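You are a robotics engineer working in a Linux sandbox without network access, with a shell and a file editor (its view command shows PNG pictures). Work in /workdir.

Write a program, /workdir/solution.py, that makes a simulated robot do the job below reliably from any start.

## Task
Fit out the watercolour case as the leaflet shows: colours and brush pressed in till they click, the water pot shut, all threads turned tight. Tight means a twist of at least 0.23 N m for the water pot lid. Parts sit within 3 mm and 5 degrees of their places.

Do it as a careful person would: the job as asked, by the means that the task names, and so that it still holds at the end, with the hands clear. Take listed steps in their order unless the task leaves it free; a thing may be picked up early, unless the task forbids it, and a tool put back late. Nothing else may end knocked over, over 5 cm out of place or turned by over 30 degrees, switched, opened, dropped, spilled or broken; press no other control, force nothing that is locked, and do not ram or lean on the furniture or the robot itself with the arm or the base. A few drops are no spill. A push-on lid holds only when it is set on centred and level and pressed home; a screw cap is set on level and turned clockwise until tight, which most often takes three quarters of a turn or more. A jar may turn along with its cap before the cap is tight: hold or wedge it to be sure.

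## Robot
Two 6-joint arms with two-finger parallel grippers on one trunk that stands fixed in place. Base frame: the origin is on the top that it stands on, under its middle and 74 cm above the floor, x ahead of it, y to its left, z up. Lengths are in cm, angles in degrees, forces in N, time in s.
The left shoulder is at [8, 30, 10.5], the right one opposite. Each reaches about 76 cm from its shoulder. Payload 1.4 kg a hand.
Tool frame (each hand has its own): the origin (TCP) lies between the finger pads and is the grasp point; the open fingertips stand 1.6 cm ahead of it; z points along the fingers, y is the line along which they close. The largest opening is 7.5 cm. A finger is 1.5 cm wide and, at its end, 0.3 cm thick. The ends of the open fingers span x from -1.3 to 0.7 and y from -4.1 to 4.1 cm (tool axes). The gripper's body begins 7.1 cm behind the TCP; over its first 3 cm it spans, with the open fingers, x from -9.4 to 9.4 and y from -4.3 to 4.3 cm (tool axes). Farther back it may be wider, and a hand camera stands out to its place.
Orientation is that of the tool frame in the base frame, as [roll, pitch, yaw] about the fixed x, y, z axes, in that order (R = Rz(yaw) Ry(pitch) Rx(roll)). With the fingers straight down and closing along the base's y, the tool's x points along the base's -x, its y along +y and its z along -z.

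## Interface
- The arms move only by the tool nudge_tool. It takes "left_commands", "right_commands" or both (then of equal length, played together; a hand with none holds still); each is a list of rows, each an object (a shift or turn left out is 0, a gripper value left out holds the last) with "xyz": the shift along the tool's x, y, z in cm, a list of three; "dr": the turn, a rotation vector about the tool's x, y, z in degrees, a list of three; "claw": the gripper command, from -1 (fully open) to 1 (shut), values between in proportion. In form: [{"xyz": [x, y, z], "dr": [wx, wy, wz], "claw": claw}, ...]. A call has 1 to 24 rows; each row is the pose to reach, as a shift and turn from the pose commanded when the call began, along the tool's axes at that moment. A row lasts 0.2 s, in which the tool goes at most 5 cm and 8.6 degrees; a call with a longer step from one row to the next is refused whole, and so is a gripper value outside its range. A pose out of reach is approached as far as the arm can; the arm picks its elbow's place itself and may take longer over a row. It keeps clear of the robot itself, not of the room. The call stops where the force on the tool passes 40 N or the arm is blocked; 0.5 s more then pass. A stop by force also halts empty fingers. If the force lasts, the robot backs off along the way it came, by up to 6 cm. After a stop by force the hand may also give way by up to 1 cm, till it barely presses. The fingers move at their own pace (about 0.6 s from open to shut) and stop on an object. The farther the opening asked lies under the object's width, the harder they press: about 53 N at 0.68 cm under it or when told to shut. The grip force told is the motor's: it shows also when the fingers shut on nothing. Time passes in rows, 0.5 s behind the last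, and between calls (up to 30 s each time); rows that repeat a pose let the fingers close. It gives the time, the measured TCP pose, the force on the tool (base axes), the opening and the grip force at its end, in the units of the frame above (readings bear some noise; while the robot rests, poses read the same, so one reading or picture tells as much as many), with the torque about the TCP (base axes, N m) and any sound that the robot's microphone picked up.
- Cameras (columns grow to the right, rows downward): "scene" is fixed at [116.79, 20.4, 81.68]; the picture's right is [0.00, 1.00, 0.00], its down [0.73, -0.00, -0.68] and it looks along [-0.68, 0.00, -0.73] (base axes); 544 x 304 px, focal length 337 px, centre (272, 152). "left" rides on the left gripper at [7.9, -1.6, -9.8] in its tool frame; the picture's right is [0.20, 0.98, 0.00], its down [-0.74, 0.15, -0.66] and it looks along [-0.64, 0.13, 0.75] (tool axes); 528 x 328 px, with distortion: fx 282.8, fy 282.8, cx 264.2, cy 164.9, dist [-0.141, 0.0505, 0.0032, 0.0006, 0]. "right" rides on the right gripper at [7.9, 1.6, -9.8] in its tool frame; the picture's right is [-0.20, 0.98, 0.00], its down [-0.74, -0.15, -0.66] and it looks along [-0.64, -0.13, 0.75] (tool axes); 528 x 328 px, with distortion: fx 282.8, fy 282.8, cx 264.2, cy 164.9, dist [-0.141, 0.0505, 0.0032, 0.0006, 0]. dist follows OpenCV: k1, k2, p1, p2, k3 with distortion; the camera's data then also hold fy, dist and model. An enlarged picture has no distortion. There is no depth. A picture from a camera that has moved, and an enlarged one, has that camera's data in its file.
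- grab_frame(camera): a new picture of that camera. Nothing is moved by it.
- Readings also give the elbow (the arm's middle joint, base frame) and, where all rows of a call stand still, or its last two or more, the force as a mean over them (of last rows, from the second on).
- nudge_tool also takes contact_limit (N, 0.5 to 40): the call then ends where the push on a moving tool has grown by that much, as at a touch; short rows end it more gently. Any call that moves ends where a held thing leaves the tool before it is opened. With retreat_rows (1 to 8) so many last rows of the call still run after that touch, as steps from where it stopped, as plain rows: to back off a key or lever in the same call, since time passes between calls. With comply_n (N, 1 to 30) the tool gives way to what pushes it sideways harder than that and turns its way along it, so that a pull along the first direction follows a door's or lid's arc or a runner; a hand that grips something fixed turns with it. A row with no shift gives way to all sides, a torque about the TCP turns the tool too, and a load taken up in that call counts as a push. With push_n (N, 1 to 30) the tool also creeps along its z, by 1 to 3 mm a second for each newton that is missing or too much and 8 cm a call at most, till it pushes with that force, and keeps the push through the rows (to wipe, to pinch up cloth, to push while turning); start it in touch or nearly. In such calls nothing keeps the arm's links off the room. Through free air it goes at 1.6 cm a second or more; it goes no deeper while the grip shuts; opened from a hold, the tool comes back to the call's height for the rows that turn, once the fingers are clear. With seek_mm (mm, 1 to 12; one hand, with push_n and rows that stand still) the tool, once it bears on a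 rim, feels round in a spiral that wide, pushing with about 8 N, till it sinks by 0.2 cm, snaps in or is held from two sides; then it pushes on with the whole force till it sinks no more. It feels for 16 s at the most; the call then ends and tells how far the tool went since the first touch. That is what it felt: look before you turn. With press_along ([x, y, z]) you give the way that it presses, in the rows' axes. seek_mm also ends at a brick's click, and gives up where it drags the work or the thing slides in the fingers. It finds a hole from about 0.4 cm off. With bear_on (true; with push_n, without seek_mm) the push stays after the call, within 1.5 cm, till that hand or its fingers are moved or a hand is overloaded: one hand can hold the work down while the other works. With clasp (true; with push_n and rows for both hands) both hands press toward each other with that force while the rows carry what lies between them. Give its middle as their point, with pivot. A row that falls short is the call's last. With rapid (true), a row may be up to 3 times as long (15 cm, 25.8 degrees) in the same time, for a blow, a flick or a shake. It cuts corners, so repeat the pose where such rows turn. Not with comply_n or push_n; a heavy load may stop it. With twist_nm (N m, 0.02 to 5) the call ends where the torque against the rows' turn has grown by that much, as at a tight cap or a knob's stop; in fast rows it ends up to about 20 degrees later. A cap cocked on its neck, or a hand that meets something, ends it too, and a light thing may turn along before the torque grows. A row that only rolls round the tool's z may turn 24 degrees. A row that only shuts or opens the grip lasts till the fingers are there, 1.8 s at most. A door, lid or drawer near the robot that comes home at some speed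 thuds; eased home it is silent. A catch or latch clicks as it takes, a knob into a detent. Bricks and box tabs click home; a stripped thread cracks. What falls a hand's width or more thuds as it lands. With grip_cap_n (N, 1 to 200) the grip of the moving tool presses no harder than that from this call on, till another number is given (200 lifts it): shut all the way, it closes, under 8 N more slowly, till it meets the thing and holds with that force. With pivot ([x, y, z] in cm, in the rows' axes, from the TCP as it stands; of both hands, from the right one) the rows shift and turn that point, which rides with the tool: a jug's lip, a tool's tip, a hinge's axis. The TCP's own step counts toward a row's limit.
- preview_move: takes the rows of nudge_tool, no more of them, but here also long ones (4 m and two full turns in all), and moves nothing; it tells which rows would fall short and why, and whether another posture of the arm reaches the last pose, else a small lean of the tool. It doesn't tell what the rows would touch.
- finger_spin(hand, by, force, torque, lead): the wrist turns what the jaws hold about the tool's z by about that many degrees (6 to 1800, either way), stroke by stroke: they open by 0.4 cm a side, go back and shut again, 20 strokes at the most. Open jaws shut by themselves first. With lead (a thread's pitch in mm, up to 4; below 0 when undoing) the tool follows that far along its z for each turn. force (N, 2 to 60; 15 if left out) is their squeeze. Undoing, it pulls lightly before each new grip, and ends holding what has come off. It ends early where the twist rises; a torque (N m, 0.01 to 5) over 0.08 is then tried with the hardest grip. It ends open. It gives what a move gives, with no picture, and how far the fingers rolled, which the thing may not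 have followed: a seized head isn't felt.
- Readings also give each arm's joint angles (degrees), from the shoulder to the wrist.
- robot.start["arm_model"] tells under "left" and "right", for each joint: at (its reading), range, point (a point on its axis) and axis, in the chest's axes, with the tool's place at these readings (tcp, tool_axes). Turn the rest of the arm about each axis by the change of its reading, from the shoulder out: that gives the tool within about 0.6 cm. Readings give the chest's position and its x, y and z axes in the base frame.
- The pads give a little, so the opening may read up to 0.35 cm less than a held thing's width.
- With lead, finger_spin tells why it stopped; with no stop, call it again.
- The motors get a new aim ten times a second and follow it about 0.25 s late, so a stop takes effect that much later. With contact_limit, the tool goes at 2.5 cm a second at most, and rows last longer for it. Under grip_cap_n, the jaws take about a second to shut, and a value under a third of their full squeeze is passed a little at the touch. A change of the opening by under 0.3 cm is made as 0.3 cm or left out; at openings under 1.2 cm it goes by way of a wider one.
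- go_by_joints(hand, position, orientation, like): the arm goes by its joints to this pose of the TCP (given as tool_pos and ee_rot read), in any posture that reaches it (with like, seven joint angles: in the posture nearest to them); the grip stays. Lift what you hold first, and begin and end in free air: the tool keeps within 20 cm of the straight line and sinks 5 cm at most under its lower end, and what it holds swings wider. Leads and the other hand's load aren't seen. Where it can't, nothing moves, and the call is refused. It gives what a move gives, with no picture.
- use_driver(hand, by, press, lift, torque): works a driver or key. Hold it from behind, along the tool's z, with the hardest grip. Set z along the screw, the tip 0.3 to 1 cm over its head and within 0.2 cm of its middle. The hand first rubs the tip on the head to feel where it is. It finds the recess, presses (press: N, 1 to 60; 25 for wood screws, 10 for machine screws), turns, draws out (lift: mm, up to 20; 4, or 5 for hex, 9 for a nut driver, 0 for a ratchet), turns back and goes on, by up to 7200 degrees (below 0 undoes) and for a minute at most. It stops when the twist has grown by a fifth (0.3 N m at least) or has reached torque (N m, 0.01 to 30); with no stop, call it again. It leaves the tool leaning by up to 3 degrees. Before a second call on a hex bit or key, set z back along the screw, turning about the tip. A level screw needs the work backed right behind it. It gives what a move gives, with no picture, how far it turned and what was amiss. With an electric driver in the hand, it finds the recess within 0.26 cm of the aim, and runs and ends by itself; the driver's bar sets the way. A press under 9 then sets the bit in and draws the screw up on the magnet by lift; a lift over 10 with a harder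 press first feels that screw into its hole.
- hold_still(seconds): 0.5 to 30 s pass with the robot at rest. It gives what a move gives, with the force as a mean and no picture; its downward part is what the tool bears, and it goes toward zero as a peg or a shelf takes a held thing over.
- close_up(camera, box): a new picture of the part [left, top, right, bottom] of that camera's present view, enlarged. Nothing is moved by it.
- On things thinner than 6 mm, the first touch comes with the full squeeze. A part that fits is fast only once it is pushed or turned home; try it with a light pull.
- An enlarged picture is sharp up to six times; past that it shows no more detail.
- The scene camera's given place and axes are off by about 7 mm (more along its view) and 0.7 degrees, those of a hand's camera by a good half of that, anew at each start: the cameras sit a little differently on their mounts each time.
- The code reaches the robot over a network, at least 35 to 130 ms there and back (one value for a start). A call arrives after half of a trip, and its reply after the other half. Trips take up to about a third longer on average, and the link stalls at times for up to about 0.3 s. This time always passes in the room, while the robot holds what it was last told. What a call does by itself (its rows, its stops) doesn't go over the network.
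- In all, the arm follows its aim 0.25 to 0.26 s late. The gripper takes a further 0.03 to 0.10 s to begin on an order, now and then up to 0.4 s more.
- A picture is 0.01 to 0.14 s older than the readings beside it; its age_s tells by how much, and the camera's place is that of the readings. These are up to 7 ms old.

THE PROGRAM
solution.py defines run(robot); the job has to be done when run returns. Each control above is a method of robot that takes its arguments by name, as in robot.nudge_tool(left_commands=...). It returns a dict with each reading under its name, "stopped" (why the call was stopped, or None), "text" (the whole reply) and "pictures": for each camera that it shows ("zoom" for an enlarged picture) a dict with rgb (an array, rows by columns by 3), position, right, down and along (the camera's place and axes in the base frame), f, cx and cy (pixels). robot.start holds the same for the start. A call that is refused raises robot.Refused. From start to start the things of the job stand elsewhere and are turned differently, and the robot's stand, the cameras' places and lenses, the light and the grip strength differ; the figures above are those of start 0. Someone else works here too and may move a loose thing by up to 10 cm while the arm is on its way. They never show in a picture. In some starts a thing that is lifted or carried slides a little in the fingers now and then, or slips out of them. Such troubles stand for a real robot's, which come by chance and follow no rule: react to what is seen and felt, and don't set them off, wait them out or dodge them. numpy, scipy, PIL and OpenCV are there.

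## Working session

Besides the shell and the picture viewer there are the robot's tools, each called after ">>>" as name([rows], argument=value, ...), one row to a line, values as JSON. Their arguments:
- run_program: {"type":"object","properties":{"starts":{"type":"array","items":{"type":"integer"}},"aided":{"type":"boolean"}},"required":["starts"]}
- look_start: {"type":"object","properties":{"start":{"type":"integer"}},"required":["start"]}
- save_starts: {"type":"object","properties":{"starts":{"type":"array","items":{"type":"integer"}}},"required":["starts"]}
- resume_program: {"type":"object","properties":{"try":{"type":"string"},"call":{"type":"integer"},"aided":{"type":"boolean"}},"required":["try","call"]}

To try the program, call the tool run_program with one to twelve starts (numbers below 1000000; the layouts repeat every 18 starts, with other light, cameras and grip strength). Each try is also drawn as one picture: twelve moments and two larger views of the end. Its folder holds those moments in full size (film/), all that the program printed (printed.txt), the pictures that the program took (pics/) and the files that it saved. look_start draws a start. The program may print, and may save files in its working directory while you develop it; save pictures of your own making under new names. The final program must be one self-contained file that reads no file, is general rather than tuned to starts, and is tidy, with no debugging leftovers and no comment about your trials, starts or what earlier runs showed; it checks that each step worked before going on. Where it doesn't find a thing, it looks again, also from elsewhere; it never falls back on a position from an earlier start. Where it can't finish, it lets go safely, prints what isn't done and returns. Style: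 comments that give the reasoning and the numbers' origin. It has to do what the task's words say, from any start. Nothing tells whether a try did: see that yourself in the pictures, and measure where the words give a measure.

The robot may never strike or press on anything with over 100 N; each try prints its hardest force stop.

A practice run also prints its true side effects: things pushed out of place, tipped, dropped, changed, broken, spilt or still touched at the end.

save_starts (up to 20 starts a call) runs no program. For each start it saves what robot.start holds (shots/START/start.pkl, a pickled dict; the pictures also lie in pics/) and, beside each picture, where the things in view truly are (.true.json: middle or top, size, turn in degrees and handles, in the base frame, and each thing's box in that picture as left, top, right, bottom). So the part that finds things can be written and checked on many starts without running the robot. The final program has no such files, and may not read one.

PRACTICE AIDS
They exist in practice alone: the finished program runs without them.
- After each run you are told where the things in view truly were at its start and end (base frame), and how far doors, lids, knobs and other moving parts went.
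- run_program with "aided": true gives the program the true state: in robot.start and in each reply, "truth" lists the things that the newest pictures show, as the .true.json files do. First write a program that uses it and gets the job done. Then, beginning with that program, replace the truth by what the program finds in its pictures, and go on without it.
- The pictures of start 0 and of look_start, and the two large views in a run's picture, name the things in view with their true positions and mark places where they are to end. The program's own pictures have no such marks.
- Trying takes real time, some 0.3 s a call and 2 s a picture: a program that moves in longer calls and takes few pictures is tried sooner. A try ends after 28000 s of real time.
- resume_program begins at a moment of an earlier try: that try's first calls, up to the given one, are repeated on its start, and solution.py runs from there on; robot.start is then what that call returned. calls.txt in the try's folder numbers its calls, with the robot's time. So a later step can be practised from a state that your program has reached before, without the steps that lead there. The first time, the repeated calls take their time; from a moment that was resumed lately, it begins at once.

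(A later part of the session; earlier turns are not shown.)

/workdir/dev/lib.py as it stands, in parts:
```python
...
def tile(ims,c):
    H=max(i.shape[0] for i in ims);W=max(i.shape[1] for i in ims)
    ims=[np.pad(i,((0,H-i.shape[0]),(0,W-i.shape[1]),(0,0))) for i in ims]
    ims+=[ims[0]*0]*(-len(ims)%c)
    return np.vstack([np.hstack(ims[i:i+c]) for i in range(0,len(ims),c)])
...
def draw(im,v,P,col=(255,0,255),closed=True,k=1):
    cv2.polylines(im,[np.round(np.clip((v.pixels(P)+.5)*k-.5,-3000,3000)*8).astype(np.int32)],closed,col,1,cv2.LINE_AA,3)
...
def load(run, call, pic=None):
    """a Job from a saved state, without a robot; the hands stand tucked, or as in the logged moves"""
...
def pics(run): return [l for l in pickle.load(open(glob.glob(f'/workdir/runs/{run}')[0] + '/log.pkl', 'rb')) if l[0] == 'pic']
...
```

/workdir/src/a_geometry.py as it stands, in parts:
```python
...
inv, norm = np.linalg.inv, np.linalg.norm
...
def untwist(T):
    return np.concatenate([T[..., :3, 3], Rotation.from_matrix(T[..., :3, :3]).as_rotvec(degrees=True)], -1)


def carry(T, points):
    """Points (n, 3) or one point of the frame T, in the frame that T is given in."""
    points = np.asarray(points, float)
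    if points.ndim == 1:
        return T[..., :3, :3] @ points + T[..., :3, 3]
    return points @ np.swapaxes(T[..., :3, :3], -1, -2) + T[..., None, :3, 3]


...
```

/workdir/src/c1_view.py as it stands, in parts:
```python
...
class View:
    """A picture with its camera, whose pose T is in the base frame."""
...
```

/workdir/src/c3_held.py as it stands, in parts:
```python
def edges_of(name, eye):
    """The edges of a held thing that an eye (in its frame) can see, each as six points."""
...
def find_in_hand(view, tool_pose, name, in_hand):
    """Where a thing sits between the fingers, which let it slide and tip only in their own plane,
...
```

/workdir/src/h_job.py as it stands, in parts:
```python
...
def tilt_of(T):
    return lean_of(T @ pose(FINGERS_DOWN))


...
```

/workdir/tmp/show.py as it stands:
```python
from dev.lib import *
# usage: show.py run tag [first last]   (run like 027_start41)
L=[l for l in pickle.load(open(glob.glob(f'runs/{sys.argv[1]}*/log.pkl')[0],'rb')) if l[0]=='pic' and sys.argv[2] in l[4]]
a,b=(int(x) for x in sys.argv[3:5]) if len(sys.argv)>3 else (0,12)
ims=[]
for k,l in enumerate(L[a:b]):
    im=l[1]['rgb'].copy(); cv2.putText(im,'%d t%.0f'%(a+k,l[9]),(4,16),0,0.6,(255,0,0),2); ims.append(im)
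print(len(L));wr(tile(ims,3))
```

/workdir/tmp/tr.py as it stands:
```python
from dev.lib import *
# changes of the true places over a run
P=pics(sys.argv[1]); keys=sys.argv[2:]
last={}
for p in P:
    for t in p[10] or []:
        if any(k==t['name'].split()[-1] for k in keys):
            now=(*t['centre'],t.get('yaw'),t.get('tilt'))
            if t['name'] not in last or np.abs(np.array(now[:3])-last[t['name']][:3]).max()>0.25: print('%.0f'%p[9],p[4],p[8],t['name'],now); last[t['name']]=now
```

>>> run_program(starts=[9], aided=true)

```text
start 9: the program ran to its end; ended at 809 s after 616 calls; force stops 0; side effects: none; picture: runs/040_start9/film.png
truly, at the start (base frame, cm): watercolour case middle [48.9, 27.3, 1.5], turned 48.0 degrees; water pot middle [54.6, 51.4, 2.2], turned 39.0 degrees; watercolour block middle [43.9, 6.7, 0.8], turned 20.0 degrees; watercolour block middle [15.2, 11.2, 0.8], turned 96.0 degrees; watercolour block middle [33.7, 12.3, 0.8], turned 56.0 degrees; watercolour block middle [68.1, 47.1, 0.8], turned 25.0 degrees; watercolour block middle [20.3, 18.7, 0.8], turned 38.0 degrees; watercolour block middle [78.1, 44.1, 0.8], turned 79.0 degrees; watercolour block middle [21.9, 9.7, 0.8], turned 19.0 degrees; watercolour block middle [29.6, 19.6, 0.8], turned 38.0 degrees; watercolour block middle [58.7, 42.4, 0.8], turned 37.0 degrees; watercolour block middle [32.2, 0.6, 0.8], turned 26.0 degrees; water pot lid middle [61.0, 55.1, 0.7], turned -118.0 degrees; travel brush middle [43.9, 42.8, 1.8], turned 42.0 degrees; watercolour leaflet middle [29.7, 52.8, 13.3], turned 55.0 degrees; etching press bed middle [-25.5, 59.4, 11.4], slid to 0.0 (shut 0.0, open 38.0)
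truly, at the end (base frame, cm): watercolour case middle [48.8, 27.3, 1.5], turned 48.0 degrees; water pot middle [53.5, 36.6, 3.8], turned 52.0 degrees; watercolour block middle [38.3, 22.1, 1.9], turned 48.0 degrees; watercolour block middle [40.9, 25.0, 1.9], turned -130.0 degrees; watercolour block middle [43.5, 27.9, 1.9], turned -132.0 degrees; watercolour block middle [46.0, 30.8, 1.9], turned 48.0 degrees; watercolour block middle [48.6, 33.8, 1.9], turned 48.0 degrees; watercolour block middle [42.2, 18.6, 1.9], turned 49.0 degrees; watercolour block middle [44.8, 21.6, 1.9], turned 48.0 degrees; watercolour block middle [47.3, 24.5, 1.9], turned 48.0 degrees; watercolour block middle [49.9, 27.4, 1.9], turned 49.0 degrees; watercolour block middle [52.5, 30.3, 1.9], turned 48.0 degrees; water pot lid middle [53.5, 36.6, 5.9], turned -108.0 degrees; travel brush middle [52.9, 23.5, 2.7], turned 48.0 degrees; watercolour leaflet middle [26.7, 55.5, 13.3], turned 46.0 degrees; brush rest middle [43.4, 42.4, 0.9], turned 42.0 degrees
truly, parts that move: etching press bed slides from 0 (shut) to 380 (open) mm: 0 at the start, 0 to 0 on the way, 0 at the end; etching press drive gear turns from 0 (shut) to 360 (open) degrees: 0 at the start, 0 to 0 on the way, 0 at the end

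== 0 0 survey == 36 49 purple . 36 pick r18 t30 . 62 press_on_top  == 70 90 pink . 72 make_room pink . 72 ease_leaflet_back  . 81 pick r65 t45 . 94 set_down pink  . slid 98 pink [-0.26  0.   -0.22  0.    0.    0.  ]
 . 102 pick r37 t10  . slid 116 pink [ 0.3   0.   -0.57  0.   -0.    0.  ]
click_in: the hand has no room at the place of the pink
 . 119 set_down pink . 127 pick r28 t5 == 157 205 red . 157 pick r33 t5 . 160 pick r24 t5 == 185 241 orange . 185 pick r21 t0 . 212 press_on_top  == 221 285 yellow . 221 pick r45 t10 == 245 311 black . 245 pick r40 t15 . 278 press_on_top  == 287 357 brown . 287 pick r54 t25 == 315 387 green . 315 pick r26 t10 == 338 414 teal . 338 pick r26 t5 == 368 444 blue . 368 drag blue [78. 44.] t66 [-12.  -0.] . 372 search blue . 374 drag blue [78. 44.] t66 [-12.   2.] . 383 pick r62 t45 . 385 drag blue [68. 46.] t42 [-12.  -1.] . 395 pick r52 t25 . 399 pick r54 t25 == 427 526 brush . 427 pick r40 t20
== 455 554 ready_other_hand . 479 look_at_case 
== 481 599 screw_lid . 481 pick r53 t25 . 494 set_down pot . 501 pick r61 t40 . 511 set_down lid . 518 pick r31 t0
== 562 731 tighten 0.14 0.03 0.08 0.18 0.24 0.35 0.34 0.63
== 582 764 seat_pot . 582 set_down shut pot . 589 pick r25 t20 . 599 look_at_case 
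== 615 806 clear_offAll parts are in place.
calls 616 cpu 41
```

```bash
cd /workdir && ./py tmp/tr.py 040_start9 leaflet; cat tmp/d1.txt | tail -4; cat > tmp/tx.py <<'E'
from dev.lib import *
X=pickle.load(open(glob.glob(f'runs/{sys.argv[1]}*/text.pkl')[0],'rb'))
a=list(map(int,sys.argv[2:]))
for lo,hi in zip(a[::2],a[1::2]):
    for x in X:
        if lo<=x[0]<=hi: print(x[0],x[1][:5],x[2],x[8],x[7],'F',x[5],x[6],*x[3])
    print()
E
./py tmp/tx.py 040_start9 52 68 204 219 104 119; ./py tmp/show.py 040_start9 pink 0 12
```

```text
16 survey None watercolour leaflet (29.7, 52.8, 13.3, 55.0, 0)
116 pink None watercolour leaflet (26.7, 55.5, 13.3, 46.0, 0)
20 L 2 blue [5. 3.] r77 FAIL blue the blue can't be taken (5s)
54 L 0 blue [6. 3.] r82 FAIL blue the blue can't be taken (4s)
105 L 15 blue [8. 6.] r77 FAIL blue the blue can't be taken (9s)
bad 4 of 108
52 nudge 69.9 follow [48.58 33.44  4.23] F [3.4, -0.1, 1.2] 3.08
53 grab_ None _logged [48.58 33.44  4.23] F None None
54 nudge 71.3 follow [48.63 33.53  3.49] F [1.1, 0.2, 4.7] 3.08
55 nudge 73.9 bear [48.57 33.48  3.39] F [1.8, -0.3, 7.7] 3.08
56 nudge 74.9 bear [48.52 33.48  3.31] F [1.1, 0.5, 11.8] 3.08
57 nudge 75.9 bear [48.38 33.42  3.2 ] F [0.1, 0.9, 17.1] 3.08
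58 nudge 76.8 bear [48.13 33.41  2.95] F [0.7, 1.9, 21.7] 3.08
59 nudge 77.8 bear [47.99 33.39  2.49] F [2.1, 1.0, 26.5] 3.08
60 nudge 79.0 relax [48.54 33.5   3.37] F [-0.3, 0.2, 4.1] 3.08
61 nudge 79.9 set_opening [48.55 33.5   3.38] F [0.3, 0.2, 1.1] 3.88
62 nudge 81.3 follow [48.52 33.47  7.73] F [0.1, -0.8, -2.9] 3.88
63 nudge 82.7 follow [48.01 33.29  8.31] F [5.6, -1.5, 1.2] 0.0
64 previ None hover [48.01 33.29  8.31] F None None
65 nudge 84.0 follow [48.09 33.28  4.9 ] F [0.7, -1.2, 2.0] 0.0
66 nudge 85.1 follow [48.25 33.32  4.63] F [-1.2, -0.8, 3.9] 0.0
67 nudge 86.3 bear [48.17 33.28  4.52] F [1.4, -0.2, 8.2] 0.0
68 nudge 87.5 bear [47.89 33.2   4.19] F [1.1, 0.1, 16.2] 0.0 heard: snap

204 nudge 264.8 follow [40.83 24.94  3.64] F [-0.4, 0.4, 4.6] 3.11
205 nudge 267.2 bear [40.92 24.94  3.38] F [1.2, -1.2, 7.8] 3.11
206 nudge 268.2 bear [40.89 24.96  3.27] F [2.7, 0.1, 13.2] 3.11
207 nudge 269.1 bear [40.88 24.99  3.22] F [0.7, -0.1, 18.7] 3.11
208 nudge 270.1 bear [40.77 25.02  3.13] F [0.4, -1.7, 22.6] 3.11
209 nudge 271.1 bear [40.67 25.02  2.98] F [1.4, 0.0, 27.9] 3.11
210 nudge 272.1 relax [40.93 24.96  3.32] F [-2.0, 1.2, 3.3] 3.11
211 nudge 273.6 set_opening [40.93 24.95  3.37] F [-0.3, 0.2, 0.7] 3.99
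212 nudge 275.0 follow [41.02 24.93  7.4 ] F [0.7, -0.2, -2.9] 3.99
213 nudge 277.2 follow [40.94 25.12  8.14] F [5.1, -0.3, 1.0] 0.0
214 previ None hover [40.94 25.12  8.14] F None None
215 nudge 278.4 follow [40.57 25.14  4.67] F [-1.1, 1.8, 2.0] 0.0
216 nudge 279.4 follow [40.91 25.08  4.84] F [-5.4, 1.0, -1.2] 0.0
217 nudge 280.6 follow [40.96 25.1   4.51] F [2.2, 0.2, 9.2] 0.0
218 nudge 281.6 bear [40.9  25.11  4.46] F [2.1, 0.2, 11.4] 0.0
219 nudge 282.5 bear [40.8  25.17  4.29] F [1.4, -0.8, 19.2] 0.0 heard: snap

104 previ None hover [23.5  -2.92  6.6 ] F None None
105 grab_ None _logged [23.5  -2.92  6.6 ] F None None
106 nudge 149.4 follow [23.64 -3.05  3.77] F [0.8, -0.9, 2.8] 4.79
107 nudge 150.4 follow [23.42 -3.17  4.26] F [-0.4, 0.3, -2.7] 4.79
108 nudge 151.3 follow [23.39 -3.01  4.3 ] F [-1.9, 6.0, -2.6] 4.79
109 nudge 152.3 follow [23.41 -3.11  4.06] F [-0.1, -0.7, 1.8] 4.79
110 nudge 153.3 follow [23.39 -3.03  2.31] F [-0.3, -0.6, 2.0] 4.79
111 nudge 154.8 set_opening [23.38 -3.07  2.29] F [-0.9, 0.9, 3.0] 3.11
112 nudge 156.1 follow [23.36 -3.02  6.34] F [0.3, -0.3, -3.2] 3.11
113 nudge 161.5 follow [44.86 25.88  7.89] F [-8.1, 1.3, -2.7] 3.11
114 nudge 162.9 follow [45.96 30.89  7.86] F [-7.5, 0.1, -2.8] 3.11
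115 previ None hover [45.96 30.89  7.86] F None None
116 grab_ None _logged [45.96 30.89  7.86] F None None
117 hold_ 164.5 attempt [45.99 30.89  7.87] F [-6.9, 0.0, -2.8] 3.11
118 go_by 165.3 command [45.99 30.89  7.87] F [-0.7, -0.9, -0.8] 3.11
119 nudge 166.6 follow [45.93 30.89 11.62] F [-6.8, -0.9, -3.7] 3.11

11
```

View /workdir/tmp/a.png

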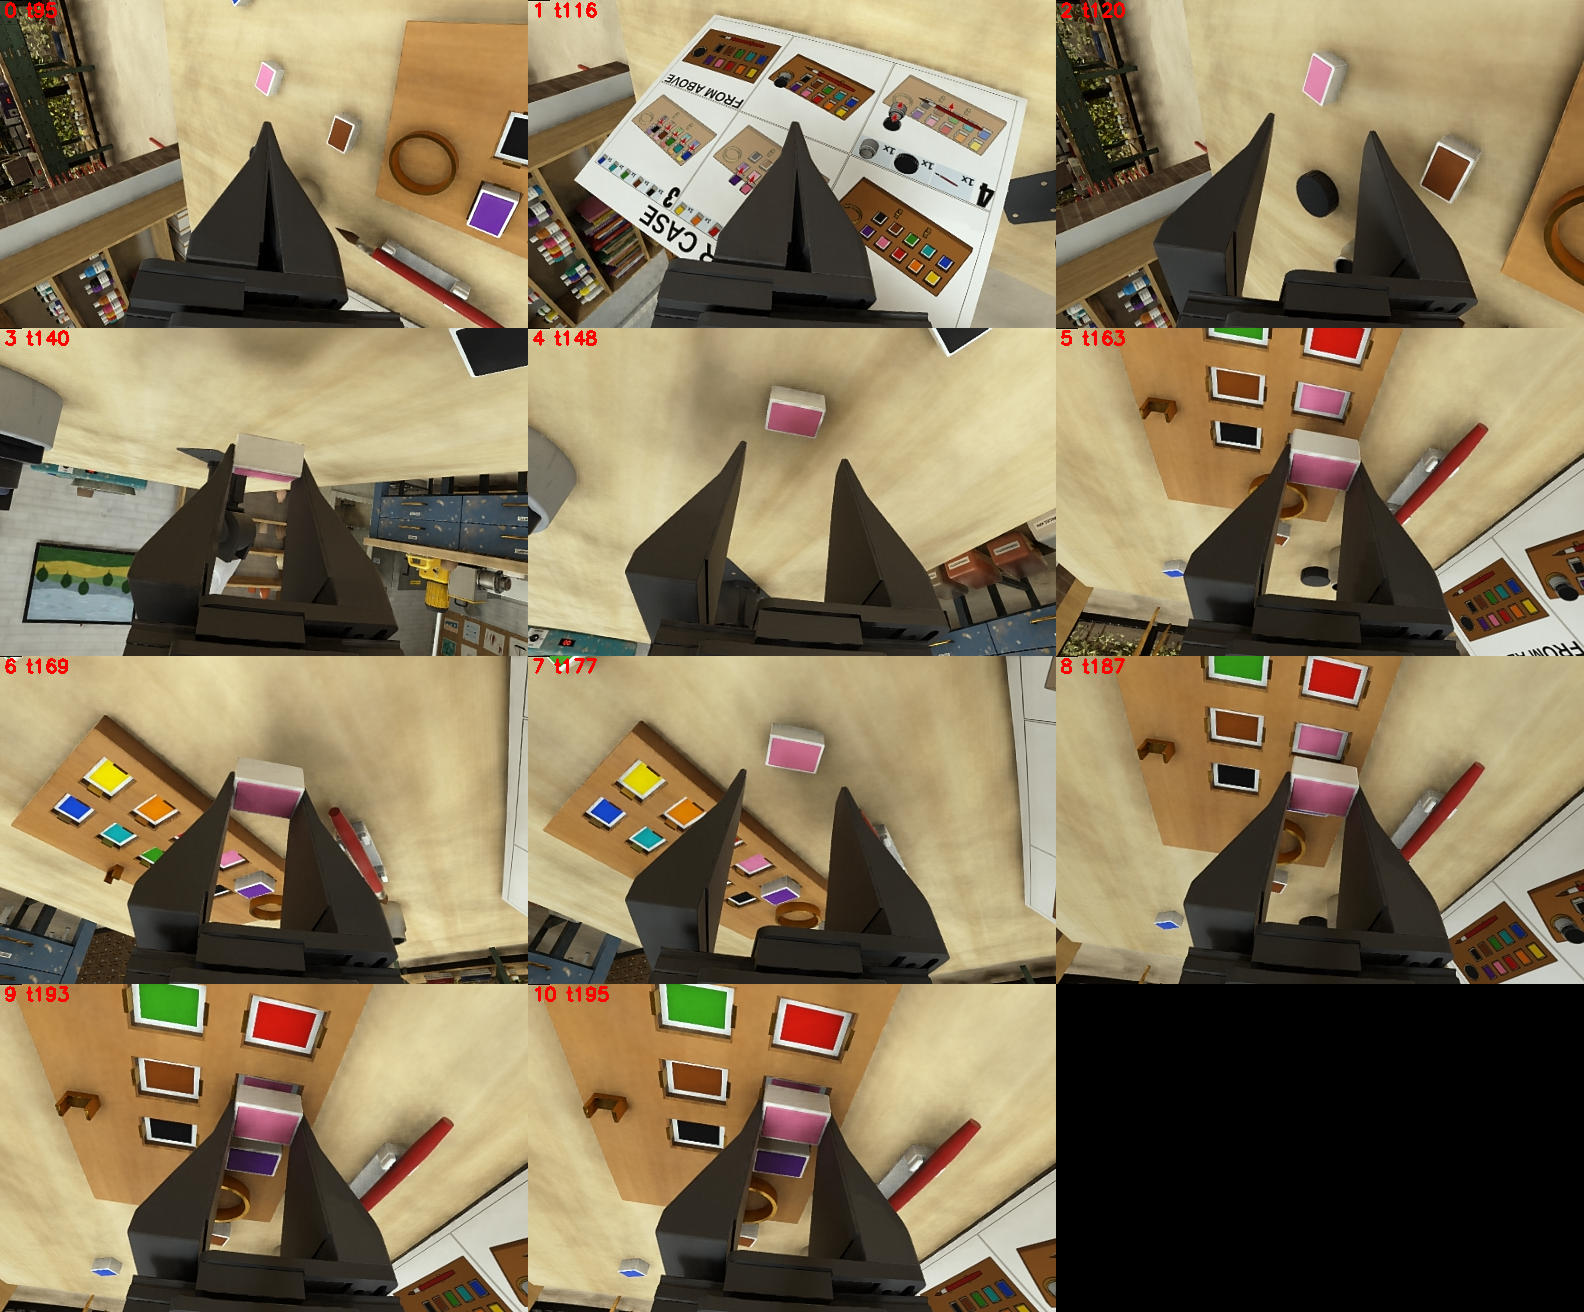

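```bash
cd /workdir && cat > tmp/q10.py <<'E'
from dev.lib import *
P=[p for p in pics('040_start9') if p[4]=='pink']
ims=[]
for k in (3,5,6,8):
    p=P[k]; v=View(p[1]); ih,s=find_in_hand(v,p[2],'pink',p[6]); print(k,s,untwist(ih@inv(p[6])),p[6][:3,3],ih[:3,3],tilt_of(inv(p[6])))
    K=5; im=cv2.resize(v.rgb,None,fx=K,fy=K,interpolation=cv2.INTER_CUBIC)
    for H,col in ((p[6],(0,0,255)),(ih,(0,255,0))):
        for e in edges_of('pink',carry(inv(p[2]@H),v.eye)): draw(im,v,carry(p[2]@H,e),col,False,K)
    ims.append(im[80*K:190*K,210*K:330*K])
wr(tile(ims,2))
E
./py tmp/q10.py
```

```text
3 0.4729388632552718 [-0.26  0.   -0.22  0.    0.    0.  ] [1.17 0.   2.  ] [0.91 0.   1.78] 45.07858490000171
5 0.5338884985551308 [ 0.3   0.   -0.57  0.   -0.    0.  ] [0.25 0.   2.28] [0.55 0.   1.71] 9.96281558296109
6 0.4552237323212047 [ 0.    0.    0.02  0.   -0.    0.  ] [0.55 0.   1.71] [0.55 0.   1.73] 9.96281558296109
8 0.5290029578751883 [ 0.08  0.    0.    0.   -0.    0.  ] [0.05 0.   2.38] [0.13 0.   2.38] 4.883330857951752
```

View /workdir/tmp/a.png

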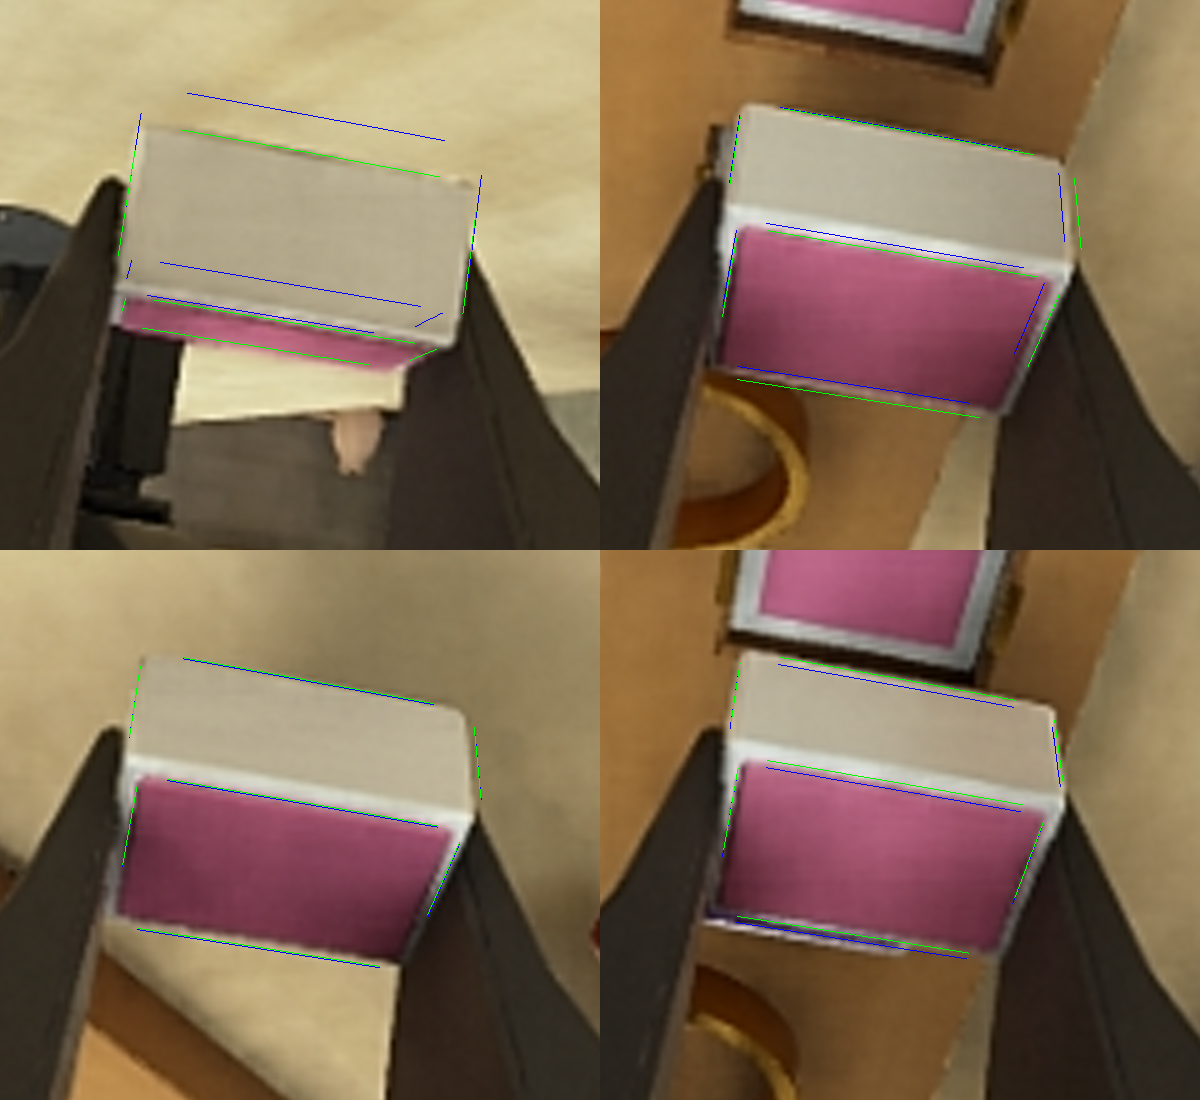

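```bash
cd /workdir && wc -l src/*.py dev/*.py && cat src/a_geometry.py src/b_things.py
```

```text
   164 src/a_geometry.py
    68 src/b_things.py
   122 src/c1_view.py
   321 src/c2_find.py
    49 src/c3_held.py
   142 src/e_plan.py
   268 src/f_hand.py
   296 src/g_world.py
   330 src/h_job.py
   322 src/i_job.py
    11 dev/data.py
    70 dev/dry.py
    20 dev/dry2.py
    22 dev/e1.py
    35 dev/e10.py
    23 dev/e11.py
    27 dev/e12.py
    18 dev/e13.py
    18 dev/e14.py
    15 dev/e15.py
    25 dev/e16.py
    22 dev/e17.py
    16 dev/e18.py
     8 dev/e19.py
    26 dev/e2.py
    27 dev/e3.py
    36 dev/e4.py
    58 dev/e5.py
    14 dev/e6.py
    41 dev/e7.py
    19 dev/e8.py
    33 dev/e9.py
     7 dev/ed.py
    94 dev/explib.py
     8 dev/layouts.py
    47 dev/lib.py
    78 dev/log.py
    19 dev/pics.py
    29 dev/vis0.py
  2948 total
import contextlib
import itertools

import cv2
import numpy as np
from scipy.ndimage import gaussian_filter1d, map_coordinates
from scipy.optimize import least_squares, linear_sum_assignment
from scipy.spatial.transform import Rotation

# ======================================================================================
# Geometry. Lengths are in cm, angles in degrees; a pose is a 4x4 matrix, and most of the
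# helpers also take stacks of them.
# ======================================================================================

inv, norm = np.linalg.inv, np.linalg.norm
UP = np.array([0.0, 0.0, 1.0])


class Trouble(Exception):
    """A step did not work; the message says which."""


def rot(axis, angle):
    """Rotation about the x, y or z axis (0, 1, 2)."""
    c, s = np.cos(np.radians(angle)), np.sin(np.radians(angle))
    i, j = (axis + 1) % 3, (axis + 2) % 3
    R = np.zeros(np.shape(angle) + (3, 3))
    R[..., axis, axis] = 1
    R[..., i, i], R[..., j, j], R[..., j, i], R[..., i, j] = c, c, s, -s
    return R


def pose(R=np.eye(3), p=(0, 0, 0)):
    T = np.zeros(np.broadcast_shapes(np.shape(R)[:-2], np.shape(p)[:-1]) + (4, 4))
    T[..., :3, :3], T[..., :3, 3], T[..., 3, 3] = R, p, 1
    return T


def level(x, y, z=0.0, yaw=0.0):
    """An upright pose."""
    return pose(rot(2, yaw), np.stack(np.broadcast_arrays(x, y, z), -1))


def twist(x):
    """The pose of a shift x[:3] and a rotation vector x[3:6]."""
    return pose(cv2.Rodrigues(np.radians(np.asarray(x[3:6], float)))[0], x[:3])


def untwist(T):
    return np.concatenate([T[..., :3, 3], Rotation.from_matrix(T[..., :3, :3]).as_rotvec(degrees=True)], -1)


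def carry(T, points):
    """Points (n, 3) or one point of the frame T, in the frame that T is given in."""
    points = np.asarray(points, float)
    if points.ndim == 1:
        return T[..., :3, :3] @ points + T[..., :3, 3]
    return points @ np.swapaxes(T[..., :3, :3], -1, -2) + T[..., None, :3, 3]


def shifted(T, by):
    return pose(T[..., :3, :3], T[..., :3, 3] + by)


def between(A, B, parts):
    """Poses at these parts of the straight way from A to B."""
    turn = Rotation.from_matrix(B[:3, :3] @ A[:3, :3].T).as_rotvec()
    parts = np.asarray(parts, float)[:, None]
    return pose(Rotation.from_rotvec(turn * parts).as_matrix() @ A[:3, :3],
                A[:3, 3] + (B[:3, 3] - A[:3, 3]) * parts)


def bearing(v):
    return np.degrees(np.arctan2(v[..., 1], v[..., 0]))


def yaw_of(T):
    return bearing(T[..., :3, 0])


def upright(T):
    """The pose on the table under T."""
    return level(*T[:2, 3], 0, yaw_of(T))


def lean_of(T):
    return np.degrees(np.arccos(np.clip(T[..., 2, 2], -1, 1)))


def wrap(angle, period=360):
    return (angle + period / 2) % period - period / 2


def heading(angle):
    return rot(2, angle)[..., 0]


def grid(*axes):
    """All combinations of the values, as one flat array for each axis."""
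    return [a.ravel() for a in np.meshgrid(*(np.asarray(a, float) for a in axes), indexing="ij")]


# The arm's links and joint ranges, as robot.start["arm_model"] gives them. The six joints are
# counted so that both arms share one model: waist, shoulder, elbow, wrist pitch, yaw and roll.
MIRROR = {"left": -1, "right": 1}
WAIST = {"left": np.array([6.0, 30.0, 10.5]), "right": np.array([6.0, -30.0, 10.5])}
SHOULDER, UPPER_ARM, FOREARM = np.array([2.0, 0, 0]), 26.4, np.array([24.5, 0, 6.0])
WRIST_LINK, WRIST_TO_TCP = np.array([0, 0, -7.4]), np.array([4.4, 0, 16.625])
LOWEST = np.array([-148, -88, 13.8, -88, -88, -118])  # at 13.8 the elbow is straight
HIGHEST = np.array([148, 118, 175, 88, 88, 118])
FINGERS_DOWN = np.diag([-1.0, 1.0, -1.0])


def tool(point, azimuth, tilt=0.0, roll=0.0):
    """A tool pose: the fingers lean by tilt toward azimuth. At roll 0 they close along a level
    line and the camera rides on the side away from azimuth."""
    return pose(rot(2, azimuth) @ rot(1, -np.asarray(tilt)) @ FINGERS_DOWN @ rot(2, roll), point)


def links(base, q):
    """Shoulder, elbow and wrist points and the tool pose, for an arm with its waist at base."""
    q = np.moveaxis(np.asarray(q, float), -1, 0)
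    waist = base[:3, :3] @ rot(2, q[0])
    shoulder = base[:3, 3] + waist @ SHOULDER
    elbow = shoulder + waist @ rot(1, q[1]) @ (UP * UPPER_ARM)
    wrist = elbow + waist @ rot(1, q[1] + q[2] - 90) @ FOREARM
    pitched = waist @ rot(1, q[1] + q[2] + q[3] - 180)
    R = pitched @ rot(0, -q[4]) @ FINGERS_DOWN @ rot(2, q[5])
    return shoulder, elbow, wrist, pose(R, wrist + pitched @ WRIST_LINK + R @ WRIST_TO_TCP)


def forward(base, q):
    return links(base, q)[3]


def inverse(base, T):
    """The joint angles for a tool pose, elbow up; NaN where the arm is too short."""
    T = inv(base) @ T
    R = T[..., :3, :3]
    w = T[..., :3, 3] - R @ WRIST_TO_TCP
    waist = bearing(w)
    B = rot(2, -waist) @ R @ FINGERS_DOWN
    pitch = np.degrees(np.arctan2(B[..., 0, 2], B[..., 2, 2]))
    yaw = np.degrees(np.arcsin(np.clip(B[..., 1, 2], -1, 1)))
    roll = -np.degrees(np.arctan2(B[..., 1, 0], B[..., 1, 1]))
    w = (rot(2, -waist) @ w[..., None])[..., 0] - SHOULDER - rot(1, pitch) @ WRIST_LINK
    a, b = UPPER_ARM, norm(FOREARM)
    cosine = ((w ** 2).sum(-1) - a * a - b * b) / (2 * a * b)
    bend = np.arccos(np.where(np.abs(cosine) <= 1, cosine, np.nan))
    shoulder = np.degrees(np.arctan2(w[..., 0], w[..., 2])
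                          - np.arctan2(b * np.sin(bend), a + b * np.cos(bend)))
    elbow = np.degrees(bend + np.arctan2(FOREARM[2], FOREARM[0]))
    return np.stack([waist, shoulder, elbow, wrap(pitch + 180 - shoulder - elbow), yaw, roll], -1)


def leeway(q):
    """How far the nearest joint is from the end of its range; negative when out of reach."""
    return np.nan_to_num(np.minimum(q - LOWEST, HIGHEST - q), nan=-99).min(-1)


def jacobian(base, q):
    """The TCP's shift and turn (base axes) for one degree of each joint, a column each."""
    T, moved = forward(base, q), forward(base, q + 0.01 * np.eye(6))
    return untwist(pose(moved[:, :3, :3] @ T[:3, :3].T, moved[:, :3, 3] - T[:3, 3])).T / 0.01


# ======================================================================================
# The things of the job. Sizes are measured in pictures of them. The case's frame lies on the
# table under the middle of its board, with x along its length toward the ring.
# ======================================================================================

COLOURS = ["yellow", "orange", "red", "pink", "purple", "blue", "teal", "green", "brown", "black"]
# The leaflet lists the back row, then the front row, each from the ring's end.
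ORDER = COLOURS[4::-1] + COLOURS[:4:-1]
ROUND = ["lid", "pot", "shut pot"]
LOOSE = COLOURS + ["brush"] + ROUND
BOARD = np.array([27.0, 15.0, 1.6])
WELLS = {name: np.array([-10.9 + 3.9 * (i % 5), 4.4 - 5.2 * (i // 5), 1.2])
         for i, name in enumerate(COLOURS)}
LABEL = np.array([1.73, 2.64])  # the colour on a well's floor
BLOCK = np.array([2.2, 3.2, 1.6])
SNAP = 0.1  # how far a block sinks below the well's floor as it clicks
PAINT = np.array([1.9, 2.9])  # the colour on a block's white top
RING, RING_RADIUS, RING_TOP = np.array([10.1, 2.6, 1.6]), 2.45, 2.7
CLIPS, CLIP_TOP = np.array([[-4.3, -5.6, 0.0], [2.7, -5.6, 0.0]]), 3.0
POT_RADIUS, POT_HEIGHT, MOUTH_RADIUS = 2.0, 4.4, 1.58
LID_RADIUS, LID_HEIGHT = 2.1, 1.4
LID_SET, LID_SHUT = 4.1, 3.65  # the height of its lower rim when set on the pot, and when screwed down
PITCH = 0.32  # how far it sinks in a turn
HEIGHTS = {"lid": LID_HEIGHT, "pot": POT_HEIGHT, "shut pot": LID_SHUT + LID_HEIGHT, "brush": 1.2,
           **dict.fromkeys(COLOURS, BLOCK[2])}
# The brush's frame lies under its axis, halfway between the places that the clips take.
BRUSH_RADIUS, BRUSH_ENDS, HANDLE_END = 0.6, (-8.0, 9.3), 4.5
BRUSH_SEAT, REST_HEIGHT = np.array([-0.8, -5.6, 2.07]), 1.2
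LEAFLET, LEAFLET_LEAN, LEAFLET_FOOT = np.array([42.0, 30.0]), 28.0, 19.3
FOOT_PLATE = np.array([7.2, 20.0])  # the dark plate that each arm stands on


def solid(T, centre, half, radius=0.0, margin=0.0):
    """An obstacle: a box in the frame T whose upright edges are rounded by radius."""
    return inv(T @ pose(p=centre)), np.array(half, float), radius, margin


def solids_of(name, T):
    """The obstacles that stand for a thing at the pose T."""
    if name == "case":
        return [solid(T, UP * BOARD[2] / 2, BOARD / 2),
                solid(T, RING, (0, 0, RING_TOP - RING[2]), RING_RADIUS)] + [
                    solid(T, clip, (0.3, 0.85, CLIP_TOP)) for clip in CLIPS]
    if name == "leaflet":
        # It falls over at a touch and is only seen from afar, hence the margin.
        board = T @ pose(rot(0, -LEAFLET_LEAN))
        return [solid(board, UP * LEAFLET[1] / 2, (LEAFLET[0] / 2, 0.2, LEAFLET[1] / 2), 0, 1.5),
                solid(T, (0, LEAFLET_FOOT / 2, 0), (LEAFLET[0] / 2, LEAFLET_FOOT / 2, 0.4))]
    if name in ROUND:
        return [solid(T, UP * HEIGHTS[name] / 2, UP * HEIGHTS[name] / 2, POT_RADIUS if name == "pot" else LID_RADIUS)]
    if name == "brush":
        a, b = BRUSH_ENDS
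        return [solid(T, ((a + b) / 2, 0, BRUSH_RADIUS), ((b - a) / 2, BRUSH_RADIUS, BRUSH_RADIUS))]
    if name == "rest":
        return [solid(T, (0, 0, 0.15), (4.1, 1.2, 0.15))] + [
            solid(T, (x, 0, 0.85), (0.6, 1.2, 0.85)) for x in (-3.5, 3.5)]
    return [solid(T, UP * BLOCK[2] / 2, BLOCK / 2)]


def balls_of(name):
    """Balls (x, y, z, radius) in a thing's frame that stand for it while it is carried."""
    if name == "brush":
        return np.array([[x, 0, BRUSH_RADIUS, BRUSH_RADIUS] for x in np.linspace(*BRUSH_ENDS, 12)])
    if name in ROUND:
        return np.array([[*(1.5 * heading(a))[:2], 0.6, 0.6] for a in range(0, 360, 45)])
    return np.array([[x, y, 0.6, 0.6] for x in (-0.6, 0.6) for y in (-1.1, 0, 1.1)])
```

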